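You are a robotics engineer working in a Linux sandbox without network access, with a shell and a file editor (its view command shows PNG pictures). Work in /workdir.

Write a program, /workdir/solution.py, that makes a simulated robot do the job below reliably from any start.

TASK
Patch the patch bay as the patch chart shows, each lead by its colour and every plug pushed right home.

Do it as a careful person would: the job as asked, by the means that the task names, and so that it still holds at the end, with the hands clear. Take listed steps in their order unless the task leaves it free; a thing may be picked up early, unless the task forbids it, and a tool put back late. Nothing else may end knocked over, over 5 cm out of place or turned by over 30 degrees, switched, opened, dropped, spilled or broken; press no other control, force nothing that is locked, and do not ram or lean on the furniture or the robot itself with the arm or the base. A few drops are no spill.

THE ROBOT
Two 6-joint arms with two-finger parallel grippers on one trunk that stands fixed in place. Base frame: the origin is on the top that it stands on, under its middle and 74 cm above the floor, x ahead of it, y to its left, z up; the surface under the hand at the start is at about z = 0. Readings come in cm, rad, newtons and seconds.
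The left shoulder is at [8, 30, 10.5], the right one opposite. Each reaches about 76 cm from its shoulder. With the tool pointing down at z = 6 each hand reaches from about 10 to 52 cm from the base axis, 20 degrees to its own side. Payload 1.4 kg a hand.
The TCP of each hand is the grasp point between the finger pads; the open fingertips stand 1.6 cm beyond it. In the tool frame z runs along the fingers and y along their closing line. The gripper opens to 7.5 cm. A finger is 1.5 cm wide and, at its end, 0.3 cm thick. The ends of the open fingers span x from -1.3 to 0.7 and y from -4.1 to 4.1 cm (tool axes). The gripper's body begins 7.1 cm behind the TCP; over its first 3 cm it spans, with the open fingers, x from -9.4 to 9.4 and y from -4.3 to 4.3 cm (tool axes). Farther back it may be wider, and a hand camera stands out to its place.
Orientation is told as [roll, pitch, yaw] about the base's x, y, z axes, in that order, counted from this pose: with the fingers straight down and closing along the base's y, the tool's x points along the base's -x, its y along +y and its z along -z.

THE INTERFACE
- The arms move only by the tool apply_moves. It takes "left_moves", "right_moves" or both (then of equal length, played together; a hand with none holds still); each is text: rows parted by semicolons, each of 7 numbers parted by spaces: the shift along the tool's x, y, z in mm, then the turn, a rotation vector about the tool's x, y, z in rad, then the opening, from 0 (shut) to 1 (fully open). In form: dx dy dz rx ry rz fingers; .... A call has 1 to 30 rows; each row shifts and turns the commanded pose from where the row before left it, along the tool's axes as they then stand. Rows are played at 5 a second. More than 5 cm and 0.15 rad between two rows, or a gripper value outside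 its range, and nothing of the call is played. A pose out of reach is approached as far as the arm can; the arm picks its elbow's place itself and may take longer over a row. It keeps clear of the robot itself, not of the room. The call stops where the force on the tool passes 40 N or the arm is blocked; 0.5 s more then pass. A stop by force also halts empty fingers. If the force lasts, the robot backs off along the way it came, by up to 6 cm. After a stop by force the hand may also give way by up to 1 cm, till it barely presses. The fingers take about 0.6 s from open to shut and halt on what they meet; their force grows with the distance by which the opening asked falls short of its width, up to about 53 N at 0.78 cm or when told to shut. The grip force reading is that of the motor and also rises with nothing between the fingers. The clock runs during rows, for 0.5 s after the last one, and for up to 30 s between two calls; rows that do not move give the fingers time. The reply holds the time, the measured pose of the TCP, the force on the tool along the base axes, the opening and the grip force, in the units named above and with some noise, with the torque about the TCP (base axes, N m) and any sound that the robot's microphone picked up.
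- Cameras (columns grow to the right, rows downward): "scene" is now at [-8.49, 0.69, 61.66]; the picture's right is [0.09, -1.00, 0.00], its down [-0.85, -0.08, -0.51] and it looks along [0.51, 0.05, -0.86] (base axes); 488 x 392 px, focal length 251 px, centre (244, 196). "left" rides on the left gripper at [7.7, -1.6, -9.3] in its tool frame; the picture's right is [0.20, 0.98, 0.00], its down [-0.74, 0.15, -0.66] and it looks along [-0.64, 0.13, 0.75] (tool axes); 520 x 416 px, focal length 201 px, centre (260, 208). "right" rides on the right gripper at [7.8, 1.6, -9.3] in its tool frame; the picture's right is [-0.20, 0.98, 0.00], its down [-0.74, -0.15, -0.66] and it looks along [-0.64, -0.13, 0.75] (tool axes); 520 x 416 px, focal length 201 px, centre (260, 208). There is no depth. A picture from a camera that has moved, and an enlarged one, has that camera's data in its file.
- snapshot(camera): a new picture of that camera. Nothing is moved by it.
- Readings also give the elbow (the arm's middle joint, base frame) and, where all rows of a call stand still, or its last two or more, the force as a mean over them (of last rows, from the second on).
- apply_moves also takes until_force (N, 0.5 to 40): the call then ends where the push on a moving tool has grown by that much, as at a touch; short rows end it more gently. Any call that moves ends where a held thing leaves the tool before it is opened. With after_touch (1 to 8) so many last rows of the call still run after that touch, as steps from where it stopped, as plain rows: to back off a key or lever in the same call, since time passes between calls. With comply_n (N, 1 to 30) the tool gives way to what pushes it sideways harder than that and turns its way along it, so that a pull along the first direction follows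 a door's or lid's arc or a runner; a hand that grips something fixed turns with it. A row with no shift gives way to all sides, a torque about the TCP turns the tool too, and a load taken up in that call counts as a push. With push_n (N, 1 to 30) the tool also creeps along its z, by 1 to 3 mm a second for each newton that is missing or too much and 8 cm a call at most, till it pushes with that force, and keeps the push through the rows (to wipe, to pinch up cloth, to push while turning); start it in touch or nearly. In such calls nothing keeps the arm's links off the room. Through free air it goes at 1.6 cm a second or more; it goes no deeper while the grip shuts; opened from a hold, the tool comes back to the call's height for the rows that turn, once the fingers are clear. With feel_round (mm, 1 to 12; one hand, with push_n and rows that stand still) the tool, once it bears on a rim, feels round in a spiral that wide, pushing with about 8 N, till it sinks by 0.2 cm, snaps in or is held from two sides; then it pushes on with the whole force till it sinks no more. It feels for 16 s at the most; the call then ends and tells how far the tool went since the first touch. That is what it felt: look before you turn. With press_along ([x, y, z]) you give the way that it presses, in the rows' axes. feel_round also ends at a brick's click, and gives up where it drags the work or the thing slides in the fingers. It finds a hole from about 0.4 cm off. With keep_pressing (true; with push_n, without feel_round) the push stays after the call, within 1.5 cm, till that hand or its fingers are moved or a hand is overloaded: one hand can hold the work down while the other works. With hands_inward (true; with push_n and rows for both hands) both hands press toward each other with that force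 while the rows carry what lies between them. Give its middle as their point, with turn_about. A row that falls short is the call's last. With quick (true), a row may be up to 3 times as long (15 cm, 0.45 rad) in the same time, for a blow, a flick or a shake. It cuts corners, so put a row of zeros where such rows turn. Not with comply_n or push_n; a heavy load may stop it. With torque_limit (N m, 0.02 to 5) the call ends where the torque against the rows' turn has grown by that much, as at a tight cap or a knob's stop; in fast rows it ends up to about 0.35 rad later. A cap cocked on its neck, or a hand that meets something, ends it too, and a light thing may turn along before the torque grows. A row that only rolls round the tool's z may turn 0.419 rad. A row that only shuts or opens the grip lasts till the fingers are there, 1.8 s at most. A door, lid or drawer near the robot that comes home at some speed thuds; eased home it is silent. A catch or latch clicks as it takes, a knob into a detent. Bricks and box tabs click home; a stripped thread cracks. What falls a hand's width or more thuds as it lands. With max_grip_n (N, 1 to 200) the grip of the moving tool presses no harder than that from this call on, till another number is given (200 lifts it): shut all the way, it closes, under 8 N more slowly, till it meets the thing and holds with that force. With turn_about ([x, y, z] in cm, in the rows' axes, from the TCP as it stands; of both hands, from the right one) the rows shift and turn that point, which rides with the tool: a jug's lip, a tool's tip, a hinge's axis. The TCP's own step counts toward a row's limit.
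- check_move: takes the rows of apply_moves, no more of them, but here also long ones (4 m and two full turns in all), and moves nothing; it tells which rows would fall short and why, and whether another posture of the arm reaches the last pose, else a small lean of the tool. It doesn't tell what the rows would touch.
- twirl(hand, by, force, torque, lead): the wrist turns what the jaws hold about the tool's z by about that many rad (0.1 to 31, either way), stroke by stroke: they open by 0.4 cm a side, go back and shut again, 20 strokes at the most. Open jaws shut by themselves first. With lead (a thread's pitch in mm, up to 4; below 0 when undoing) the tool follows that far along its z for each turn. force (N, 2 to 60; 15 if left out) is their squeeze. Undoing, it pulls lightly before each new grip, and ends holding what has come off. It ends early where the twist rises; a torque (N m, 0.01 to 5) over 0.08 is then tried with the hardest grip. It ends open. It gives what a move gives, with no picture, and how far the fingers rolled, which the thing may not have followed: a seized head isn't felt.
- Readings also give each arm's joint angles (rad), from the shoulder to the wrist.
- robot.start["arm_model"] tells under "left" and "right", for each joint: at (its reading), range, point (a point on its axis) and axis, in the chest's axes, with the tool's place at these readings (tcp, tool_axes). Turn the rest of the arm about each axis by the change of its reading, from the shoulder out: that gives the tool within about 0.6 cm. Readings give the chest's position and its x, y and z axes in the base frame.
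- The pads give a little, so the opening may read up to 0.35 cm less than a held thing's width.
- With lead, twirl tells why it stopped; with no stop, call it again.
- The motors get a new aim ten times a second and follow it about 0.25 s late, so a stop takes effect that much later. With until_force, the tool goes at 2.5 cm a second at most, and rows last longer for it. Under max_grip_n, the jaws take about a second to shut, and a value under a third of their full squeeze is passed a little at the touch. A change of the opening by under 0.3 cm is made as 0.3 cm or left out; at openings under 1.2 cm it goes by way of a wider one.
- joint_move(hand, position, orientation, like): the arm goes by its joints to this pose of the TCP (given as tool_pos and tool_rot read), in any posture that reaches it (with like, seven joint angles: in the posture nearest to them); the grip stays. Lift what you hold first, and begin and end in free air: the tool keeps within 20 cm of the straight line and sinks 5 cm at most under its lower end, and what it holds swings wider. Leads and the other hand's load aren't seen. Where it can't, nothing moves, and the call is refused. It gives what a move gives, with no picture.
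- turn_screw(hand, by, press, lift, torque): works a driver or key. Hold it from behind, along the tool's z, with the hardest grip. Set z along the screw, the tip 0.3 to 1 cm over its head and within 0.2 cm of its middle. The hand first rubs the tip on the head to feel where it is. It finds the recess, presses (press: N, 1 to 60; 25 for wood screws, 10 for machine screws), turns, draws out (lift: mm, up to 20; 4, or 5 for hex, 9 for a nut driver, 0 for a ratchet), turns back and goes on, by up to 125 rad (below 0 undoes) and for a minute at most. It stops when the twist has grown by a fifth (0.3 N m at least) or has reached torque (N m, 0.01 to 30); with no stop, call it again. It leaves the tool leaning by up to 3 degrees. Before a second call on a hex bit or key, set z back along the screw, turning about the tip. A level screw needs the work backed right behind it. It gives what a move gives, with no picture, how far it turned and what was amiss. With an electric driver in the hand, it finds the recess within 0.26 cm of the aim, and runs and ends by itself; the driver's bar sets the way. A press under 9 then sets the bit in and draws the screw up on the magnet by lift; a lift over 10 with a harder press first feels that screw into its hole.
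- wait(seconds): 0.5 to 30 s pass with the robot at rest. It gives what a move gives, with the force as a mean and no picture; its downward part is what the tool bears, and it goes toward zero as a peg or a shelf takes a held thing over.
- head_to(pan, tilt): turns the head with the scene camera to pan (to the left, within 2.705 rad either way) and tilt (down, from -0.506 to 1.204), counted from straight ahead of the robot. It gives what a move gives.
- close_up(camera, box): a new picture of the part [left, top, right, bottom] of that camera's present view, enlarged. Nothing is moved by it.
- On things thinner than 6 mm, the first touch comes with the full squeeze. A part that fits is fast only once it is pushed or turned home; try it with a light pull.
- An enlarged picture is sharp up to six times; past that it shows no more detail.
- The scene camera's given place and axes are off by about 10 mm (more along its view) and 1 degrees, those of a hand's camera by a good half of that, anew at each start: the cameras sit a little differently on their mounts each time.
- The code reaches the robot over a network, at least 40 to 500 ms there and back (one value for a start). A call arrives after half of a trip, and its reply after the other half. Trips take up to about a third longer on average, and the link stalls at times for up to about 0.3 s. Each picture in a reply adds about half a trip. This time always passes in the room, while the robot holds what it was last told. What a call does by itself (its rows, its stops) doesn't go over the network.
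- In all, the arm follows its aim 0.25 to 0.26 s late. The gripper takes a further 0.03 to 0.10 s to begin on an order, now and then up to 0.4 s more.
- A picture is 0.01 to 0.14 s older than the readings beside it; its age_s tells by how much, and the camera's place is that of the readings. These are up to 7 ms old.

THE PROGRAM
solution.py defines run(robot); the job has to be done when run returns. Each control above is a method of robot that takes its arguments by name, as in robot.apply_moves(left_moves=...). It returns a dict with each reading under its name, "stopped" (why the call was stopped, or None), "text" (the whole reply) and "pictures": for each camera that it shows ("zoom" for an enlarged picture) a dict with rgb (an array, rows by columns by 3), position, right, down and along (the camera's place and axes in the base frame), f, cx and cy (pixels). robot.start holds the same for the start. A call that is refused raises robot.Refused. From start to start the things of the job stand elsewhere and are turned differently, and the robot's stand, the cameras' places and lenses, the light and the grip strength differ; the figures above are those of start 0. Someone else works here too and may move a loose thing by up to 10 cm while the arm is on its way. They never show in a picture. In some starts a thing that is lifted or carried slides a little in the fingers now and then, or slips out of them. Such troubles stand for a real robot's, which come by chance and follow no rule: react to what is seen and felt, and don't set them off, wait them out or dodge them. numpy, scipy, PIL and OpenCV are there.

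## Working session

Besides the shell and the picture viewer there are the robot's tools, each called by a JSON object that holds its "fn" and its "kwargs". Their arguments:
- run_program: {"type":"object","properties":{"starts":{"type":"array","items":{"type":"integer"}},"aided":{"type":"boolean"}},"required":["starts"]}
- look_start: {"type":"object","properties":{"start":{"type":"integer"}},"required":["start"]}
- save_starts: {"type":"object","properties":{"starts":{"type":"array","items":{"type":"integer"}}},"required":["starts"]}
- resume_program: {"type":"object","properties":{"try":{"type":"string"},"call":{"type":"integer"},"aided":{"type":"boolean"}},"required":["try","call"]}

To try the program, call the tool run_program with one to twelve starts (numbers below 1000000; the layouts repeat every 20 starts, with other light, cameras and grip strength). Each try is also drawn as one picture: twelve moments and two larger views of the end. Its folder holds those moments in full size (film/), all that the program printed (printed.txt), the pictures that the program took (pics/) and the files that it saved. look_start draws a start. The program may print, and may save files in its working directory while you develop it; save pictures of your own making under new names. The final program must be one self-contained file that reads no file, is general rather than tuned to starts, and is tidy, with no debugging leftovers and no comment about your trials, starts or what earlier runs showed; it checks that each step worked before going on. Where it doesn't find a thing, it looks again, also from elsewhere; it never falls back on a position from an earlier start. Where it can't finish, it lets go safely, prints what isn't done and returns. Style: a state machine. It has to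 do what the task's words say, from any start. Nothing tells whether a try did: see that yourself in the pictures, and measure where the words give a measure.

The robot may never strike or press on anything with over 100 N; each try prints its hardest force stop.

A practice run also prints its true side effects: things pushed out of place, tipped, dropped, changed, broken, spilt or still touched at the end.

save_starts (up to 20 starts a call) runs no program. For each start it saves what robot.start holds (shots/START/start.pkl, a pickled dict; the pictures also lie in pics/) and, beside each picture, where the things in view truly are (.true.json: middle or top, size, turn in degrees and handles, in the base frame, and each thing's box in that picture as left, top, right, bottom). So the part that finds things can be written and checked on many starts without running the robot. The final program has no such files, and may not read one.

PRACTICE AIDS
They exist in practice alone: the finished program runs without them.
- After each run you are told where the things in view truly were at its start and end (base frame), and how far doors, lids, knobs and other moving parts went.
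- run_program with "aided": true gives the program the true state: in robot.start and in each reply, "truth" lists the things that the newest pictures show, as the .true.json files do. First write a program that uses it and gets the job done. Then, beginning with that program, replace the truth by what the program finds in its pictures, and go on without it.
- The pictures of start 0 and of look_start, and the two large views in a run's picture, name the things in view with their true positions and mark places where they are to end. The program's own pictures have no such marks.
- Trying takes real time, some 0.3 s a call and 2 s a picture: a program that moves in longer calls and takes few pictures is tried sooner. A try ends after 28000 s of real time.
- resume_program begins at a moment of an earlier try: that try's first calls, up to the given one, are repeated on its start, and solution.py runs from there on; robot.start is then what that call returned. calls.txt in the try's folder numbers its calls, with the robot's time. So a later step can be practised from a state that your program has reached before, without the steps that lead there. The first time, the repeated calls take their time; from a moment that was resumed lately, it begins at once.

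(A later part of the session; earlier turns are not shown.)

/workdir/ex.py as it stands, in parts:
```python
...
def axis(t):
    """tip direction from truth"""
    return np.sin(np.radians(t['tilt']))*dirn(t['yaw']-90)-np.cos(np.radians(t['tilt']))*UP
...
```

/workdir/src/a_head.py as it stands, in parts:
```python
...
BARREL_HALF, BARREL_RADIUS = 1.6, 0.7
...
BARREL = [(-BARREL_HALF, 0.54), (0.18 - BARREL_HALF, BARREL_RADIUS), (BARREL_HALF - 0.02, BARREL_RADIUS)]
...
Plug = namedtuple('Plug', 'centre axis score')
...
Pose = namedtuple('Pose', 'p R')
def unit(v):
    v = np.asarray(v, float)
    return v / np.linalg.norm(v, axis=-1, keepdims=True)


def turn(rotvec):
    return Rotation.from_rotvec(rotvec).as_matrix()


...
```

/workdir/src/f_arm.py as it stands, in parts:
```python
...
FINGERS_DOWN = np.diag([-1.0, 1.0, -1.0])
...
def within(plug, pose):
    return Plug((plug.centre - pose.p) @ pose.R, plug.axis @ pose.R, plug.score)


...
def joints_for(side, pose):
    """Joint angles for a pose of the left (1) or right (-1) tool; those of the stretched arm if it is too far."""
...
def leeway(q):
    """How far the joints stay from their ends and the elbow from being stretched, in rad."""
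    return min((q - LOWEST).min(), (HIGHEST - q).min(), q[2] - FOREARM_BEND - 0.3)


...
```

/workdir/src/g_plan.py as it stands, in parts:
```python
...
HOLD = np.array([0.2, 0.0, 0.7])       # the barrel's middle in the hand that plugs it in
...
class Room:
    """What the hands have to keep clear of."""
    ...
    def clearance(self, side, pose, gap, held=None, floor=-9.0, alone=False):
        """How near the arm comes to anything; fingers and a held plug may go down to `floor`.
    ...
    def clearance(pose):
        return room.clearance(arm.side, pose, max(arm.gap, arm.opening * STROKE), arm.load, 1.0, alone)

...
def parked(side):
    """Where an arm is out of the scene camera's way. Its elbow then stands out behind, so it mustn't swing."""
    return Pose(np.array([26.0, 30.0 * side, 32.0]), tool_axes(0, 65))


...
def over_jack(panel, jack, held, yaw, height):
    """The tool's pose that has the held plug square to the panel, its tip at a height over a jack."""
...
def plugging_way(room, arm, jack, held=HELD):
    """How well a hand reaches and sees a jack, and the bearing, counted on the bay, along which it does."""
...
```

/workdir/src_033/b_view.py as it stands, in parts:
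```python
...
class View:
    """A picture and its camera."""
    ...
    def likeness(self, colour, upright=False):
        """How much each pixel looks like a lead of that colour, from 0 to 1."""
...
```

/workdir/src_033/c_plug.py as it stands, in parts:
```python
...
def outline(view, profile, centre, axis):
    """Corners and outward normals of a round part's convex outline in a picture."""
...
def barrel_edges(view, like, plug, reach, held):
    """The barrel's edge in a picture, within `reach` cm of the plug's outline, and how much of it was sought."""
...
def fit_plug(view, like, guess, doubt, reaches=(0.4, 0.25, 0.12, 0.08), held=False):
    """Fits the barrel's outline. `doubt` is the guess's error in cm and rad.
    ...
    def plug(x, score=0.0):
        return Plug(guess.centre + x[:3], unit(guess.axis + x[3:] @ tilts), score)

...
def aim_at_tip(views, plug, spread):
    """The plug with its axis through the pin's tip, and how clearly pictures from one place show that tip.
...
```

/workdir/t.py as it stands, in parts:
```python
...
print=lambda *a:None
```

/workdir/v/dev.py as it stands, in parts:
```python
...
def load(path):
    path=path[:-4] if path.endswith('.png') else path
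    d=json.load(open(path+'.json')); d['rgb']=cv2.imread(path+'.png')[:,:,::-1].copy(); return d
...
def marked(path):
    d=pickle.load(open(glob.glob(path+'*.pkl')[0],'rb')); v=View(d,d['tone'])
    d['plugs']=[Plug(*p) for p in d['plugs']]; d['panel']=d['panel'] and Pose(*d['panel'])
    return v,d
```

View /workdir/v/a.png

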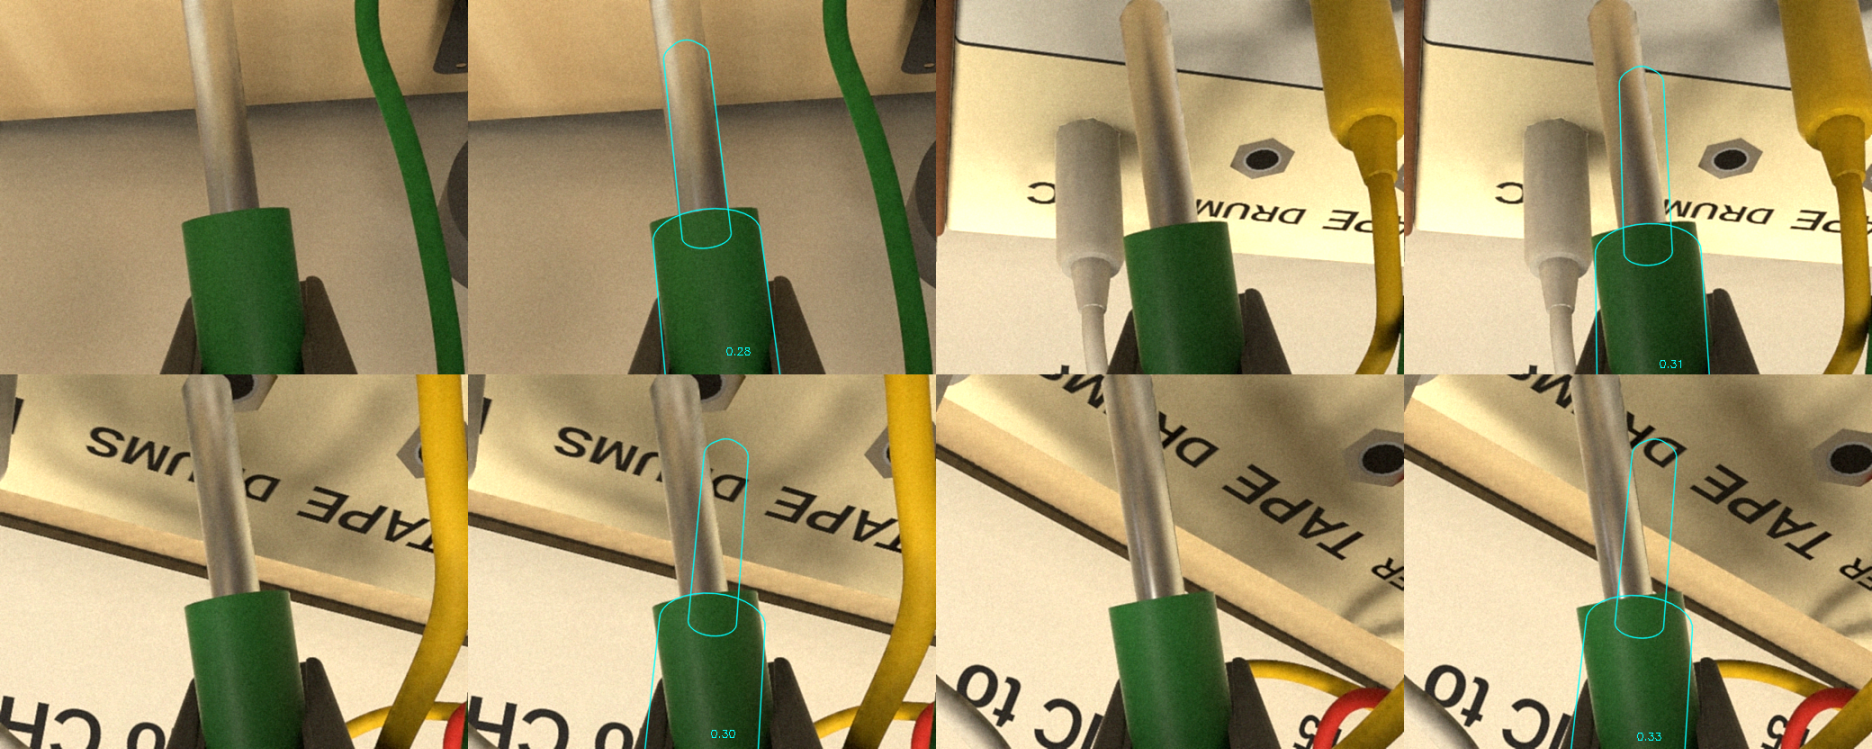

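```bash
cd /workdir && python - <<'EOF'
import glob,re,numpy as np
np.set_printoptions(precision=2,suppress=True,linewidth=200)
for f in sorted(glob.glob('runs/03[4-8]*/log.txt')):
    rows={'l':[],'r':[]}; L=open(f).read().split('\n'); hand=None
    for i,l in enumerate(L):
        if l.startswith('  mv') and 'gap 1.2' in l: hand=l.split()[2]
        if l.startswith('held') and hand:
            rows[hand].append([float(x) for x in re.findall(r'-?\d+\.?\d*',l)])
    for h,r in rows.items():
        if len(r)<2: continue
        r=np.array(r); g=r[r[:,-1]>0.55]
        if len(g): print(f[5:16],h,len(r),len(g),'score',np.percentile(r[:,-1],[0,10,50]),'angle',np.percentile(g[:,3],[0,50,100]),'side',np.percentile(g[:,4],[0,50,100]),'y',np.percentile(g[:,1],[0,50,100]),'x',np.percentile(g[:,0],[0,100]),'z',np.percentile(g[:,2],[0,100]))
EOF
```

```text
034_start41 l 6 6 score [0.75 0.76 0.77] angle [25.91 28.   30.03] side [-0.01  0.47  0.61] y [0.   0.03 0.04] x [-0.36  0.07] z [0.64 1.05]
034_start41 r 6 6 score [0.63 0.65 0.74] angle [28.92 30.49 31.48] side [-1.03 -0.52  1.47] y [-0.04 -0.02  0.01] x [-0.08  0.82] z [0.25 0.74]
034_start49 l 5 3 score [0.36 0.42 0.61] angle [28.67 30.24 46.38] side [-0.25  0.45  0.82] y [0.01 0.01 0.05] x [0.17 0.52] z [0.96 1.32]
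034_start54 r 9 6 score [0.51 0.53 0.56] angle [24.59 25.2  25.64] side [-0.97 -0.79  0.22] y [-0.04 -0.02 -0.02] x [0.04 0.48] z [0.5  0.94]
036_start52 l 7 7 score [0.7  0.71 0.86] angle [27.54 29.98 30.61] side [-2.41 -0.37  0.61] y [0.   0.03 0.04] x [0.13 0.74] z [0.6  0.86]
036_start52 r 6 5 score [0.51 0.56 0.69] angle [26.04 28.02 28.71] side [-0.4  -0.23 -0.16] y [-0.03 -0.03 -0.02] x [-0.12  0.2 ] z [0.58 0.77]
036_start55 l 16 16 score [0.73 0.74 0.79] angle [27.51 30.98 31.84] side [-0.25  0.67  0.76] y [0.01 0.03 0.07] x [0.05 0.25] z [0.52 1.01]
036_start55 r 16 14 score [0.43 0.55 0.68] angle [24.32 25.11 33.86] side [-1.25 -0.32 -0.09] y [-0.08 -0.02 -0.01] x [-0.24  0.23] z [0.38 1.3 ]
036_start61 l 13 13 score [0.67 0.69 0.79] angle [24.18 27.   30.93] side [-0.14  0.04  0.61] y [0.02 0.03 0.05] x [-0.01  0.46] z [0.45 0.86]
036_start61 r 22 9 score [0.27 0.28 0.34] angle [25.35 27.71 34.02] side [-0.56  0.61  1.01] y [-0.04 -0.03 -0.02] x [0.18 0.44] z [0.41 0.83]
036_start69 l 14 13 score [0.43 0.67 0.79] angle [28.6  30.45 40.6 ] side [-4.28  0.14  0.39] y [0.   0.01 0.08] x [-0.18  0.22] z [0.24 0.7 ]
036_start69 r 7 1 score [0.44 0.45 0.52] angle [30.95 30.95 30.95] side [-0.84 -0.84 -0.84] y [-0.08 -0.08 -0.08] x [0.48 0.48] z [0.78 0.78]
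038_start64 l 6 5 score [0.5  0.6  0.75] angle [32.32 33.94 34.31] side [-1.32 -1.02 -0.9 ] y [-0.01  0.02  0.03] x [0.35 0.56] z [0.63 0.8 ]
038_start64 r 44 17 score [0.21 0.26 0.42] angle [24.5  27.73 46.96] side [-0.56  0.36  5.72] y [-0.17 -0.05  0.  ] x [-0.48  0.59] z [-0.08  1.04]
038_start70 l 18 15 score [0.48 0.52 0.73] angle [26.02 27.66 36.45] side [-1.11  0.56  1.1 ] y [-0.03  0.01  0.05] x [-0.06  1.37] z [0.12 0.86]
038_start70 r 9 9 score [0.56 0.57 0.72] angle [24.01 26.39 28.88] side [-0.63 -0.4   0.44] y [-0.04 -0.03  0.03] x [-0.09  0.23] z [0.22 1.13]
038_start72 l 14 14 score [0.56 0.65 0.78] angle [27.09 30.19 33.53] side [-4.61  0.29  1.92] y [-0.13  0.04  0.12] x [0.05 0.52] z [-0.17  1.38]
038_start72 r 37 35 score [0.03 0.63 0.75] angle [27.51 28.88 33.27] side [-0.76 -0.08  1.14] y [-0.03 -0.02  0.05] x [-0.03  0.95] z [-0.02  0.87]
038_start75 l 2 2 score [0.72 0.74 0.8 ] angle [26.08 28.24 30.4 ] side [-2.1  -0.82  0.47] y [0.01 0.04 0.06] x [0.15 0.21] z [0.59 0.71]
038_start75 r 12 10 score [0.34 0.55 0.79] angle [25.21 28.3  30.62] side [-0.69 -0.4  -0.01] y [-0.03 -0.02  0.05] x [0.14 0.42] z [0.38 0.92]
```

```bash
cd /workdir && cat > v/t33.py <<'EOF'
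exec(open('/workdir/v/dev.py').read())
def ang(p): return np.degrees(np.arctan2(p.axis[0],p.axis[2]))
def profile(v,colour,plug):
    like=v.likeness(colour,upright=True); root=plug.centre+BARREL_HALF*plug.axis; out=[]
    for a in range(8,65,8):
        ax=np.array([np.sin(np.radians(a)),0,np.cos(np.radians(a))])
        f=fit_plug(v,like,Plug(root*[1,0,1]-BARREL_HALF*ax,ax,0),(0.5,0.003),(0.3,0.15,0.08),True)
        t=aim_at_tip([v],f,0.035); out.append((f.score,t.score,ang(t)))
    return np.array(out)
R={}
for d in sys.argv[1:]:
    for f in sorted(glob.glob('runs/%s/m*_held.pkl'%d))[:40]:
        v,x=marked(f[:-4]); p=x['plugs'][0]; t0=time.time(); P=profile(v,x['colour'],p); R[f]=(ang(p),p.score,P)
        k=np.argmax(P[:,1]+P[:,0])
        print(f[5:21],x['colour'][0],'%.0f %.2f'%(ang(p),p.score),'-> %.0f'%P[k,2],'out',(P[:,0]*100).astype(int),'tip',(P[:,1]*100).astype(int),'%.1f'%(time.time()-t0),'!!'*int(abs(P[k,2]-ang(p))>3))
EOF
python v/t33.py 038_start64 > /tmp/a.txt & python v/t33.py 036_start61 > /tmp/b.txt; wait; cat /tmp/a.txt /tmp/b.txt
```

```text
038_start64/m021 y 31 0.50 -> 39 out [68 74 85 86 90 84 63 65] tip [46 54 40 48 43 28 16 11] 0.5 !!
038_start64/m027 y 32 0.71 -> 32 out [71 79 91 92 96 81 66 70] tip [34 37 51 96 24  9  3  5] 0.5 
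038_start64/m029 y 32 0.76 -> 32 out [70 80 92 93 96 80 66 69] tip [22 46 51 85 11 33 38 33] 0.5 
038_start64/m040 y 34 0.74 -> 34 out [67 80 95 95 94 82 72 73] tip [37 34 45 74 25 21 17 14] 0.5 
038_start64/m041 y 34 0.79 -> 34 out [ 78  83  96 100 100  86  74  76] tip [39 45 48 82 63 54 59 15] 0.5 
038_start64/m043 y 34 0.85 -> 35 out [ 78  84  97 100 100  86  70  69] tip [30 37 53 96 76  3 28 11] 0.5 
038_start64/m059 r 26 0.87 -> 26 out [ 92 100 100 100  88  75  66  68] tip [28 40 86 44 53 32 25 14] 0.5 
038_start64/m065 r 26 0.65 -> 27 out [87 95 98 97 87 77 62 63] tip [48 27 62 35 23 10  7  5] 0.5 
038_start64/m067 r 26 0.60 -> 26 out [86 97 97 97 93 77 70 67] tip [16 27 60 18 11 12 11 15] 0.5 
038_start64/m076 r 28 0.68 -> 28 out [ 84  96 100 100  94  75  68  65] tip [25 27 64 64 10  6  4  3] 0.5 
038_start64/m077 r 28 0.76 -> 28 out [85 96 96 97 92 77 64 68] tip [38 41 84 83 13  3  3  3] 0.5 
038_start64/m079 r 28 0.77 -> 27 out [81 85 91 93 88 80 68 67] tip [28 32 78 78 67 24 14 12] 0.5 
038_start64/m104 b 28 0.41 -> 45 out [ 76  86  84  87  98 100  89  90] tip [39 36 40 41 30 61 38 24] 0.5 !!
038_start64/m106 b 27 0.33 -> 45 out [ 77  82  83  86 100 100  90  92] tip [43 28 24 34 30 51 14 12] 0.5 !!
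038_start64/m110 b 33 0.30 -> 45 out [ 84  84  83  86 100 100  92  92] tip [32 25 23 30 42 53 20 18] 0.5 !!
038_start64/m117 b 47 0.56 -> 44 out [ 81  85  83  86 100 100  89  89] tip [24 21 37 43 71 72 24 20] 0.5 !!
038_start64/m121 b 45 0.66 -> 46 out [ 80  76  81  83  98 100  93  90] tip [23 37 53 48 58 97 50 28] 0.5 
038_start64/m132 b 26 0.64 -> 26 out [92 97 98 98 87 75 69 69] tip [29 35 62 32 34 34 29 30] 0.4 
038_start64/m133 b 25 0.74 -> 25 out [80 93 94 92 81 73 56 59] tip [41 54 85 25  8  8  9  8] 0.5 
038_start64/m135 b 25 0.65 -> 32 out [ 92  98 100 100  87  75  60  63] tip [27 40 48 59 18  9  8  8] 0.5 !!
038_start64/m169 w 29 0.91 -> 29 out [63 66 78 86 83 77 64 69] tip [31 30 80 89 17  7  5  3] 0.5 
038_start64/m175 w 30 0.84 -> 30 out [61 70 85 86 90 77 70 77] tip [39 34 43 76 53 19  7 13] 0.5 
038_start64/m177 w 30 0.81 -> 30 out [58 76 82 87 89 76 64 76] tip [41 42 44 74 60 43 29 27] 0.5 
038_start64/m190 w 27 0.72 -> 28 out [85 93 95 93 87 80 76 81] tip [43 42 72 70 24 13 20 18] 0.5 
038_start64/m192 w 28 0.72 -> 27 out [75 90 92 92 87 84 76 73] tip [33 43 72 73 18  8  4  5] 0.5 
038_start64/m218 g 28 0.28 -> 56 out [ 75  82  82  88  87 100 100  94] tip [32 30 31 24 24 20 21  8] 0.5 !!
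038_start64/m224 g 25 0.31 -> 51 out [75 86 84 85 91 98 97 98] tip [21 24 33 31 28 45 26 17] 0.5 !!
038_start64/m226 g 23 0.30 -> 48 out [77 77 80 85 89 94 94 93] tip [32 34 37 23 23 29 28 20] 0.5 !!
038_start64/m230 g 23 0.33 -> 56 out [75 85 80 86 90 90 96 94] tip [17 16 23 35 34 35 33 33] 0.5 !!
038_start64/m236 g 25 0.33 -> 56 out [77 82 85 88 84 86 97 97] tip [17 34 38 32 26 38 37 32] 0.5 !!
038_start64/m240 g 26 0.31 -> 56 out [70 76 78 80 90 89 97 96] tip [39 24 15 25 28 34 34 34] 0.5 !!
038_start64/m247 g 26 0.28 -> 55 out [74 78 83 81 81 82 98 97] tip [37 23 19 30 35 33 37 33] 0.6 !!
038_start64/m251 g 26 0.32 -> 26 out [72 68 81 80 84 77 69 78] tip [28 16 35 35 29 37 40 36] 0.6 
038_start64/m255 g 26 0.30 -> 49 out [61 64 74 80 79 82 77 80] tip [33 21 14 36 29 40 34 32] 0.7 !!
038_start64/m256 g 29 0.27 -> 57 out [71 77 75 86 89 88 93 92] tip [40 31 27 30 50 54 51 48] 0.5 !!
038_start64/m258 g 28 0.25 -> 57 out [73 76 81 86 87 90 96 94] tip [48 26 27 34 51 50 53 50] 0.5 !!
038_start64/m260 g 30 0.59 -> 64 out [70 75 76 79 81 92 96 97] tip [48 30 35 38 29 41 48 51] 0.5 !!
038_start64/m262 g 34 0.52 -> 58 out [62 73 76 80 89 88 94 92] tip [24 44 28 49 55 44 56 56] 0.5 !!
038_start64/m264 g 34 0.36 -> 64 out [69 74 74 80 88 90 96 94] tip [41 46 28 46 41 41 42 45] 0.5 !!
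038_start64/m266 g 33 0.29 -> 58 out [63 71 78 87 88 88 96 92] tip [49 25 47 51 47 45 56 58] 0.5 !!
036_start61/m027 y 30 0.97 -> 30 out [ 77  87  97 100 100  86  70  65] tip [35 33 48 96 18  4  2  1] 0.5 
036_start61/m034 y 31 0.79 -> 31 out [ 82  91 100  98 100  78  65  62] tip [37 47 47 60 12 17  9  7] 0.5 
036_start61/m036 y 30 0.82 -> 30 out [74 75 84 85 96 82 70 69] tip [40 31 59 90  1 39 30 30] 0.5 
036_start61/m049 y 26 0.99 -> 26 out [89 95 97 97 89 71 60 57] tip [39 39 98 31  5  1  1  2] 0.4 
036_start61/m050 y 26 0.83 -> 26 out [ 89  96  98 100  92  80  66  65] tip [30 41 70 27 19 10  3  3] 0.5 
036_start61/m052 y 26 0.76 -> 26 out [ 92  98  97 100  88  75  62  57] tip [15 30 64 20 11  3  2  2] 0.5 
036_start61/m067 r 34 0.72 -> 32 out [ 80  89 100 100 100  80  74  69] tip [27 21 14 72 16  3  1  1] 0.5 
036_start61/m072 r 32 0.83 -> 32 out [ 78  89  98  97 100  82  70  65] tip [37 28 46 96 26 20  8  9] 0.5 
036_start61/m074 r 32 0.81 -> 32 out [79 90 97 98 98 78 70 66] tip [20 38 40 82 57 10  6  6] 0.4 
036_start61/m085 r 26 0.78 -> 26 out [ 89  98 100 100  93  75  60  60] tip [24 19 77 23  8  4  2  2] 0.5 
036_start61/m086 r 27 0.62 -> 37 out [87 93 96 96 88 78 73 74] tip [29 39 47 53 67 30 23 36] 0.5 !!
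036_start61/m088 r 25 0.61 -> 25 out [85 93 94 93 82 67 62 57] tip [42 36 68 22  7  9  6  6] 0.5 
036_start61/m103 b 28 0.87 -> 27 out [ 86  98 100 100  96  77  65  65] tip [23 25 85 86  8  3  0  1] 0.5 
036_start61/m108 b 28 0.65 -> 29 out [ 86  98 100 100  94  77  62  61] tip [37 32 53 50 10  4  1  1] 0.5 
036_start61/m110 b 28 0.58 -> 28 out [ 88  97 100  97  91  73  62  58] tip [46 37 63 60 59 66 22 20] 0.5 
036_start61/m120 b 16 0.33 -> 41 out [ 78  82  82  85  97 100  93  82] tip [26 34 28 25 35 32 22  6] 0.5 !!
036_start61/m121 b 15 0.37 -> 48 out [ 76  78  82  86  96 100  97  82] tip [33 46 33 33 26 31 31 18] 0.5 !!
036_start61/m123 b 16 0.34 -> 48 out [75 80 79 79 93 98 89 80] tip [31 28 24 18 22 29 27 18] 0.5 !!
036_start61/m130 b 14 0.31 -> 48 out [ 71  75  76  79  91 100  84  81] tip [23 25 27 24 28 30 24 29] 0.5 !!
036_start61/m137 b 15 0.30 -> 48 out [ 76  81  82  82  97 100  97  89] tip [27 25 34 25 27 30 26 18] 0.5 !!
036_start61/m144 b 15 0.30 -> 48 out [71 75 81 82 91 96 92 78] tip [31 27 40 29 21 32 29 28] 0.5 !!
036_start61/m149 b 16 0.29 -> 48 out [76 83 82 81 93 98 96 81] tip [27 29 36 25 24 31 30 26] 0.5 !!
036_start61/m151 b 16 0.28 -> 48 out [ 78  82  84  86  97 100  96  84] tip [21 20 23 20 21 31 29 22] 0.5 !!
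036_start61/m158 b 15 0.27 -> 48 out [ 79  82  82  85  97 100  46  77] tip [22 21 29 27 22 31 28 22] 0.5 !!
036_start61/m165 b 15 0.28 -> 48 out [73 79 82 85 91 93 93 73] tip [24 32 27 33 25 29 24 20] 0.5 !!
036_start61/m172 b 16 0.28 -> 48 out [ 76  82  82  84  93 100  80  77] tip [19 33 44 26 25 33 29 24] 0.5 !!
036_start61/m179 b 15 0.28 -> 48 out [ 76  86  83  85  91 100 100  73] tip [28 27 34 26 25 24 24 30] 0.5 !!
036_start61/m186 b 16 0.28 -> 56 out [ 78  81  77  79  91 100 100  93] tip [27 27 31 28 18 33 33 29] 0.5 !!
036_start61/m218 b 27 0.98 -> 27 out [86 93 93 93 88 68 61 57] tip [42 41 97 91  8  2  1  1] 0.4 
036_start61/m219 b 28 0.78 -> 27 out [80 90 89 91 84 67 57 50] tip [35 33 55 57 15 11  9 13] 0.5 
036_start61/m221 b 27 0.70 -> 27 out [77 82 80 79 70 59 46 44] tip [42 31 55 56 28 29 21 11] 0.5 
036_start61/m223 b 27 0.72 -> 28 out [ 88 100 100  97  93  69  64  61] tip [36 29 79 67 76 73 16  7] 0.4 
036_start61/m225 b 26 0.69 -> 27 out [89 96 98 97 94 78 70 70] tip [28 27 62 26 10  8  4  4] 0.4 
036_start61/m230 b 26 0.67 -> 27 out [86 93 96 97 96 76 77 70] tip [27 30 58 49  8  4  4  4] 0.5 
036_start61/m246 g 24 0.96 -> 24 out [ 90  95 100  98  88  82  62  61] tip [32 35 95 24  4  2  1  2] 0.5 
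```

```bash
cd /workdir && cat > v/t34.py <<'EOF'
exec(open('/workdir/v/dev.py').read())
class A: hand='x'
st=pickle.load(open('shots/0/start.pkl','rb'))
for side in (1,-1):
  T=A(); T.side=side; G=A(); G.side=-side; G.pose=parked(-side); G.gap=1; G.load=None
  h='left' if side>0 else 'right'; P=Pose(np.array(st[h+'_tool_pos']),Rotation.from_euler('xyz',st[h+'_tool_rot']).as_matrix()@FINGERS_DOWN); T.lens=View(st['pictures'][h]).within(P)
  for bx in (29,38):
    room=Room({side:T,-side:G}); room.edges=[(42,0),(-90,0)]; room.board=Pose(np.array([57.,0,13.5]),turn([0,.45,0])); room.bay=Pose(np.array([bx,0,5.8]),np.eye(3))
    for jack in ((0,0),(0,4),(1,1),(1,4)):
        room.seated={j:'red' for j in [(0,0),(1,2),(0,1),(1,0),(0,2),(1,4),(0,4),(1,1),(0,5),(1,3)] if j!=jack}
        out=[]
        for a in (10,20,30,40,45,50,55,60):
            held=Plug(HOLD,np.array([np.sin(np.radians(a)),0,np.cos(np.radians(a))]),1)
            m,yaw=plugging_way(room,T,jack,held); home=over_jack(room.bay,jack,held,yaw,-3)
            out.append('%d:%4.1f/%4.1f'%(a,room.clearance(side,home,1.3,alone=True),leeway(joints_for(side,home))))
        print(side,bx,jack,*out)
EOF
python v/t34.py
```

```text
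1 29 (0, 0) 10: 0.6/ 0.5 20: 0.6/ 0.7 30: 0.6/ 0.9 40: 0.6/ 0.7 45: 0.6/ 0.6 50: 0.6/ 0.5 55: 0.7/ 0.5 60: 0.7/ 0.4
1 29 (0, 4) 10: 0.6/ 0.3 20: 0.6/ 0.6 30: 0.6/ 0.8 40: 0.6/ 1.1 45: 0.6/ 1.1 50: 0.6/ 1.0 55: 0.4/ 0.6 60: 0.3/ 0.5
1 29 (1, 1) 10: 0.6/ 0.5 20: 0.6/ 0.7 30: 0.6/ 0.8 40: 0.6/ 0.8 45: 0.6/ 0.7 50: 0.6/ 0.7 55: 0.6/ 0.6 60: 0.7/ 0.6
1 29 (1, 4) 10: 0.6/ 0.4 20: 0.6/ 0.6 30: 0.6/ 0.7 40: 0.6/ 0.9 45: 0.6/ 0.9 50: 0.6/ 0.8 55: 0.7/ 0.8 60: 0.7/ 0.7
1 38 (0, 0) 10: 0.6/ 0.4 20: 0.6/ 0.7 30: 0.6/ 0.9 40: 0.6/ 1.0 45: 0.6/ 0.9 50: 0.6/ 0.8 55: 0.7/ 0.7 60: 0.7/ 0.7
1 38 (0, 4) 10: 0.6/-0.3 20: 0.6/ 0.3 30: 0.6/ 0.7 40: 0.6/ 1.0 45: 0.6/ 1.2 50: 0.6/ 1.2 55: 0.4/ 0.7 60: 0.3/ 0.6
1 38 (1, 1) 10: 0.6/ 0.4 20: 0.6/ 0.7 30: 0.6/ 0.9 40: 0.6/ 1.0 45: 0.6/ 0.9 50: 0.6/ 0.8 55: 0.7/ 0.7 60: 0.7/ 0.6
1 38 (1, 4) 10: 0.6/ 0.2 20: 0.6/ 0.5 30: 0.6/ 0.7 40: 0.6/ 1.0 45: 0.6/ 1.0 50: 0.6/ 1.0 55: 0.7/ 0.9 60: 0.7/ 0.8
-1 29 (0, 0) 10: 0.6/ 0.0 20: 0.6/ 0.5 30: 0.6/ 0.8 40: 0.6/ 1.0 45: 0.6/ 1.1 50: 0.6/ 1.0 55: 0.6/ 0.6 60: 0.3/ 0.5
-1 29 (0, 4) 10: 0.6/ 0.5 20: 0.6/ 0.7 30: 0.6/ 0.9 40: 0.6/ 0.8 45: 0.6/ 0.8 50: 0.6/ 0.7 55: 0.4/ 0.6 60: 0.3/ 0.6
-1 29 (1, 1) 10: 0.6/ 0.4 20: 0.6/ 0.6 30: 0.6/ 0.7 40: 0.6/ 0.7 45: 0.6/ 0.7 50: 0.6/ 0.7 55: 0.7/ 0.6 60: 0.7/ 0.5
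-1 29 (1, 4) 10: 0.6/ 0.5 20: 0.6/ 0.7 30: 0.6/ 0.8 40: 0.6/ 0.8 45: 0.6/ 0.7 50: 0.6/ 0.7 55: 0.7/ 0.6 60: 0.7/ 0.5
-1 38 (0, 0) 10: 0.6/-0.3 20: 0.6/-0.3 30: 0.6/ 0.5 40: 0.6/ 0.8 45: 0.6/ 0.9 50: 0.6/ 1.1 55: 0.4/ 0.6 60: 0.3/ 0.6
-1 38 (0, 4) 10: 0.6/ 0.4 20: 0.6/ 0.6 30: 0.6/ 0.9 40: 0.6/ 1.1 45: 0.6/ 1.0 50: 0.6/ 0.8 55: 0.4/ 0.8 60: 0.3/ 0.8
-1 38 (1, 1) 10: 0.6/ 0.2 20: 0.6/ 0.5 30: 0.6/ 0.7 40: 0.6/ 0.8 45: 0.6/ 0.9 50: 0.6/ 0.8 55: 0.7/ 0.7 60: 0.7/ 0.6
-1 38 (1, 4) 10: 0.6/ 0.4 20: 0.6/ 0.7 30: 0.6/ 0.9 40: 0.6/ 1.0 45: 0.6/ 0.9 50: 0.6/ 0.8 55: 0.7/ 0.7 60: 0.7/ 0.6
```

```bash
cd /workdir && cat v/t30.py; cat > v/t35.py <<'EOF'
exec(open('/workdir/v/dev.py').read())
import re
def ang(p): return np.degrees(np.arctan2(p.axis[0],p.axis[2]))
def fine(v,like,p,held):
    pts,sought=barrel_edges(v,like,p,0.08,held)
    if len(pts)<20: return 0
    c,n=outline(v,BARREL,*p[:2]); sc=v.f/np.linalg.norm(p.centre-v.eye)
    m=np.max(pts@n.T-np.sum(c*n,axis=1),axis=1)/sc
    return np.exp(-(m/0.025)**2).sum()/sought
def hprofile(v,colour,plug):
    like=v.likeness(colour,upright=True); root=plug.centre+BARREL_HALF*plug.axis; out=[]
    for a in range(8,65,7):
        ax=np.array([np.sin(np.radians(a)),0,np.cos(np.radians(a))])
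        f=fit_plug(v,like,Plug(root*[1,0,1]-BARREL_HALF*ax,ax,0),(0.5,0.003),(0.3,0.15,0.08),True)
        t=aim_at_tip([v],f,0.035); out.append((fine(v,like,f,True),t.score,ang(t)))
    return np.array(out)
def oprofile(v,colour,plug):
    like=v.likeness(colour,upright=True); aside=unit(np.cross(plug.axis,plug.centre-v.eye)); out=[]
    for a in range(-21,36,7):
        f=fit_plug(v,like,plug._replace(axis=turn(-np.radians(a)*aside)@plug.axis),(0.8,0.003),(0.25,0.12,0.08))
        out.append((fine(v,like,f,False),a))
    return np.array(out)
for d in sys.argv[1:]:
    L=open('runs/%s/log.txt'%d).read().split('\n'); last=None
    for i,l in enumerate(L):
        if l.startswith('offer '): last=(int(L[i-1].split()[1]),[float(x) for x in re.findall(r'-?\d+\.\d*',l)])
        if l.startswith('  pic') and l.endswith('held') and last:
            v,x=marked('runs/%s/m%03d'%(d,int(l.split()[1]))); P=hprofile(v,x['colour'],x['plugs'][0]); k=np.argmax(P[:,1]+1.5*P[:,0])
            v,y=marked('runs/%s/m%03d'%(d,last[0])); O=oprofile(v,y['colour'],y['plugs'][0]); a0=np.degrees(np.arctan2(last[1][3],last[1][5]))
            print(d,last[0],x['colour'][0],'offer %.0f'%a0,'-> %.0f'%(a0+O[O[:,0].argmax(),1]),(O[:,0]*100).astype(int),'held %.0f'%P[k,2],(P[:,0]*100).astype(int),'%.2f'%P[k,1]); last=None
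EOF
python v/t35.py 038_start64 038_start70 036_start69 034_start49 > /tmp/a.txt & python v/t35.py 036_start61 038_start72 038_start75 036_start55 > /tmp/b.txt; wait; cat /tmp/a.txt /tmp/b.txt
```

```text
exec(open('/workdir/v/dev.py').read())
note=mark=lambda *a,**k:None
res=[]
for f in sorted(glob.glob('runs/03[467]_*/m*_offer.pkl')):
    v,d=marked(f[:-10]); 
    if d['reach']<2: continue
    g=Plug(*d['guess']); p=d['plugs'][0]; q=match_offered(v,d['colour'],g,2.8)
    a=lambda p:round(np.degrees(np.arccos(-p.axis[2])))
    print(f[5:-10],d['colour'],a(g),'old',a(p),'%.2f'%p.score,'new',*((a(q),'%.2f'%q.score,(q.centre-p.centre).round(1)) if q else (None,)))
038_start64 20 y offer 28 -> 35 [45 53 65 81 87 67 57 52 48] held 33 [51 56 67 76 82 70 57 48 51] 0.48
038_start64 39 y offer 26 -> 33 [47 55 70 81 85 74 61 52 46] held 34 [53 60 67 81 86 71 59 54 53] 0.73
038_start64 58 r offer 31 -> 24 [59 74 86 86 70 59 54 47 45] held 26 [64 77 94 98 80 65 55 51 50] 0.86
038_start64 75 r offer 26 -> 26 [67 68 69 75 70 56 51 46 42] held 28 [61 69 85 95 84 66 56 45 47] 0.68
038_start64 98 b offer 33 -> 40 [50 54 57 67 75 75 67 59 67] held 46 [50 57 65 69 79 92 93 70 74] 0.57
038_start64 131 b offer 27 -> 34 [51 59 72 83 84 71 64 53 47] held 26 [67 78 91 93 78 63 56 51 52] 0.60
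038_start64 168 w offer 29 -> 29 [50 63 80 90 78 65 57 46 42] held 29 [40 43 60 72 72 65 53 45 48] 0.91
038_start64 189 w offer 29 -> 29 [44 56 71 83 82 63 55 40 42] held 27 [58 66 76 90 79 61 62 56 56] 0.72
038_start64 217 g offer 28 -> 56 [38 42 47 51 58 60 71 74 73] held 50 [51 53 63 69 73 80 92 82 74] 0.21
038_start70 11 y offer 27 -> 20 [59 70 80 79 66 45 38 37 32] held 26 [59 73 86 90 78 70 59 48 46] 0.83
038_start70 28 y offer 27 -> 27 [53 62 71 77 70 56 52 44 42] held 27 [60 72 82 88 80 65 55 43 40] 0.56
038_start70 46 r offer 26 -> 26 [49 59 71 71 60 45 41 37 33] held 29 [62 70 81 89 77 66 56 47 46] 0.64
038_start70 69 r offer 29 -> 29 [49 58 73 76 69 54 51 44 42] held 27 [64 71 81 85 78 70 63 55 56] 0.87
038_start70 93 g offer 29 -> 36 [49 53 56 63 64 56 54 42 46] held 28 [51 62 77 83 78 66 64 48 48] 0.91
038_start70 119 g offer 29 -> 22 [58 65 69 66 59 48 45 40 38] held 28 [57 68 78 85 78 65 51 43 36] 0.88
038_start70 137 b offer 28 -> 28 [57 66 76 83 70 57 50 39 38] held 29 [61 68 75 85 89 74 60 52 43] 0.48
038_start70 164 b offer 26 -> 19 [69 76 78 70 61 49 42 33 35] held 24 [68 78 90 92 74 59 51 43 44] 0.56
036_start69 10 y offer 31 -> 31 [55 69 82 87 66 58 49 41 40] held 30 [57 68 78 87 87 74 60 47 49] 0.70
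036_start69 27 y offer 27 -> 27 [50 56 66 78 77 62 54 47 42] held 29 [55 66 76 89 81 68 57 49 50] 0.66
036_start69 45 g offer 31 -> 31 [61 73 79 81 63 55 44 39 36] held 31 [59 67 80 95 95 75 65 54 54] 0.84
036_start69 62 g offer 26 -> 33 [44 48 58 72 82 81 78 66 56] held 38 [50 58 65 74 84 86 70 57 59] 0.88
036_start69 82 b offer 30 -> 9 [64 61 57 61 57 51 43 37 34] held 31 [52 62 74 89 91 75 60 49 44] 0.78
036_start69 105 b offer 31 -> 24 [63 64 67 66 56 42 36 36 33] held 29 [57 65 82 90 77 62 53 45 39] 0.50
036_start69 128 r offer 34 -> 34 [64 61 60 66 55 47 40 36 34] held 34 [51 59 66 79 89 80 70 56 59] 0.77
036_start69 152 r offer 34 -> 27 [66 82 85 77 58 56 45 43 38] held 20 [76 89 95 86 70 59 49 42 42] 0.61
034_start49 11 y offer 36 -> 29 [61 77 83 75 59 49 42 34 35] held 29 [51 61 74 83 80 69 63 61 50] 0.55
036_start61 26 y offer 31 -> 31 [53 63 78 87 72 65 55 47 45] held 31 [63 67 76 88 89 74 61 51 51] 0.97
036_start61 48 y offer 26 -> 26 [54 66 77 79 72 57 48 43 35] held 26 [65 73 82 86 80 64 52 43 41] 0.98
036_start61 66 r offer 22 -> 29 [47 53 63 73 79 78 63 57 47] held 32 [58 68 79 94 95 76 65 53 51] 0.72
036_start61 84 r offer 23 -> 23 [57 66 67 71 66 56 47 37 36] held 26 [62 72 89 95 81 65 56 46 44] 0.77
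036_start61 102 b offer 23 -> 30 [48 57 67 83 85 69 52 44 41] held 28 [63 75 90 98 84 66 55 47 45] 0.87
036_start61 119 b offer 22 -> 50 [38 47 51 58 61 64 70 73 66] held 49 [55 60 66 68 76 89 95 74 63] 0.31
036_start61 217 b offer 27 -> 20 [62 70 75 71 67 52 47 37 32] held 27 [63 72 83 86 73 62 55 50 44] 0.98
036_start61 245 g offer 27 -> 27 [66 70 76 78 72 57 51 41 40] held 24 [66 75 84 85 76 67 56 47 47] 0.95
038_start72 11 y offer 29 -> 29 [51 64 77 83 73 53 44 37 34] held 29 [56 66 82 91 86 67 54 47 36] 0.59
038_start72 30 y offer 31 -> 31 [58 68 75 75 64 49 43 39 34] held 31 [57 67 81 93 90 72 59 50 40] 0.97
038_start72 48 r offer 31 -> 31 [57 67 81 86 73 60 47 41 39] held 38 [65 73 84 96 92 72 61 51 52] 0.64
038_start72 75 r offer 32 -> 25 [62 73 80 78 66 55 47 42 45] held 31 [65 70 78 91 94 77 64 54 59] 0.64
038_start72 93 g offer 31 -> 31 [44 55 62 71 67 55 48 46 43] held 31 [56 63 74 84 81 72 60 51 44] 0.94
038_start72 125 g offer 31 -> 31 [52 62 73 82 76 57 48 43 40] held 30 [48 59 69 79 73 56 49 38 43] 0.69
038_start72 152 w offer 31 -> 31 [46 54 69 80 69 64 53 48 44] held 50 [28 36 37 13 35 38 44 33 37] 0.01
038_start72 184 w offer 27 -> 34 [37 40 50 61 65 52 45 36 32] held 28 [50 61 68 72 67 55 46 38 40] 0.56
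038_start72 204 b offer 30 -> 30 [57 66 78 86 69 60 52 43 44] held 29 [67 75 85 96 88 70 60 49 53] 0.83
038_start72 237 b offer 33 -> 33 [56 66 81 83 66 55 44 39 39] held 29 [63 72 84 95 92 75 63 54 58] 0.83
038_start75 25 g offer 31 -> 31 [54 58 67 73 72 62 59 49 48] held 27 [66 80 93 92 74 58 49 42 40] 0.86
038_start75 55 g offer 31 -> 31 [62 72 80 87 82 63 50 45 40] held 31 [56 67 81 97 94 72 60 51 48] 0.87
038_start75 72 g offer 25 -> 25 [61 67 75 82 78 64 55 47 42] held 26 [52 65 78 88 75 59 52 45 41] 0.92
038_start75 89 r offer 26 -> 26 [58 68 80 87 81 63 54 48 41] held 25 [65 79 93 93 76 63 53 45 46] 0.92
038_start75 111 r offer 30 -> 30 [57 69 82 83 76 55 47 41 39] held 28 [52 63 68 71 67 56 48 43 42] 0.62
038_start75 131 y offer 31 -> 31 [51 60 72 86 76 66 58 51 49] held 31 [52 62 75 88 88 76 61 49 48] 0.72
036_start55 16 g offer 28 -> 28 [56 65 78 87 80 62 54 46 41] held 28 [62 71 80 88 81 68 58 50 44] 0.82
036_start55 33 g offer 34 -> 34 [61 71 82 82 64 53 50 42 42] held 31 [60 66 79 91 88 69 58 52 48] 0.94
036_start55 51 r offer 23 -> 37 [45 55 59 67 76 81 67 54 51] held 37 [56 65 75 89 97 83 66 58 55] 0.38
036_start55 75 r offer 30 -> 30 [46 56 64 72 71 59 50 48 47] held 30 [54 56 66 76 76 63 52 44 43] 0.63
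036_start55 94 y offer 32 -> 32 [54 66 78 91 78 71 59 50 45] held 31 [58 67 80 94 93 74 62 51 48] 0.73
036_start55 127 y offer 26 -> 26 [56 68 82 94 86 72 53 46 37] held 29 [65 79 94 97 82 64 59 54 50] 0.38
036_start55 151 y offer 26 -> 26 [50 65 80 92 86 64 57 46 44] held 24 [54 66 84 90 78 67 55 48 47] 0.61
```

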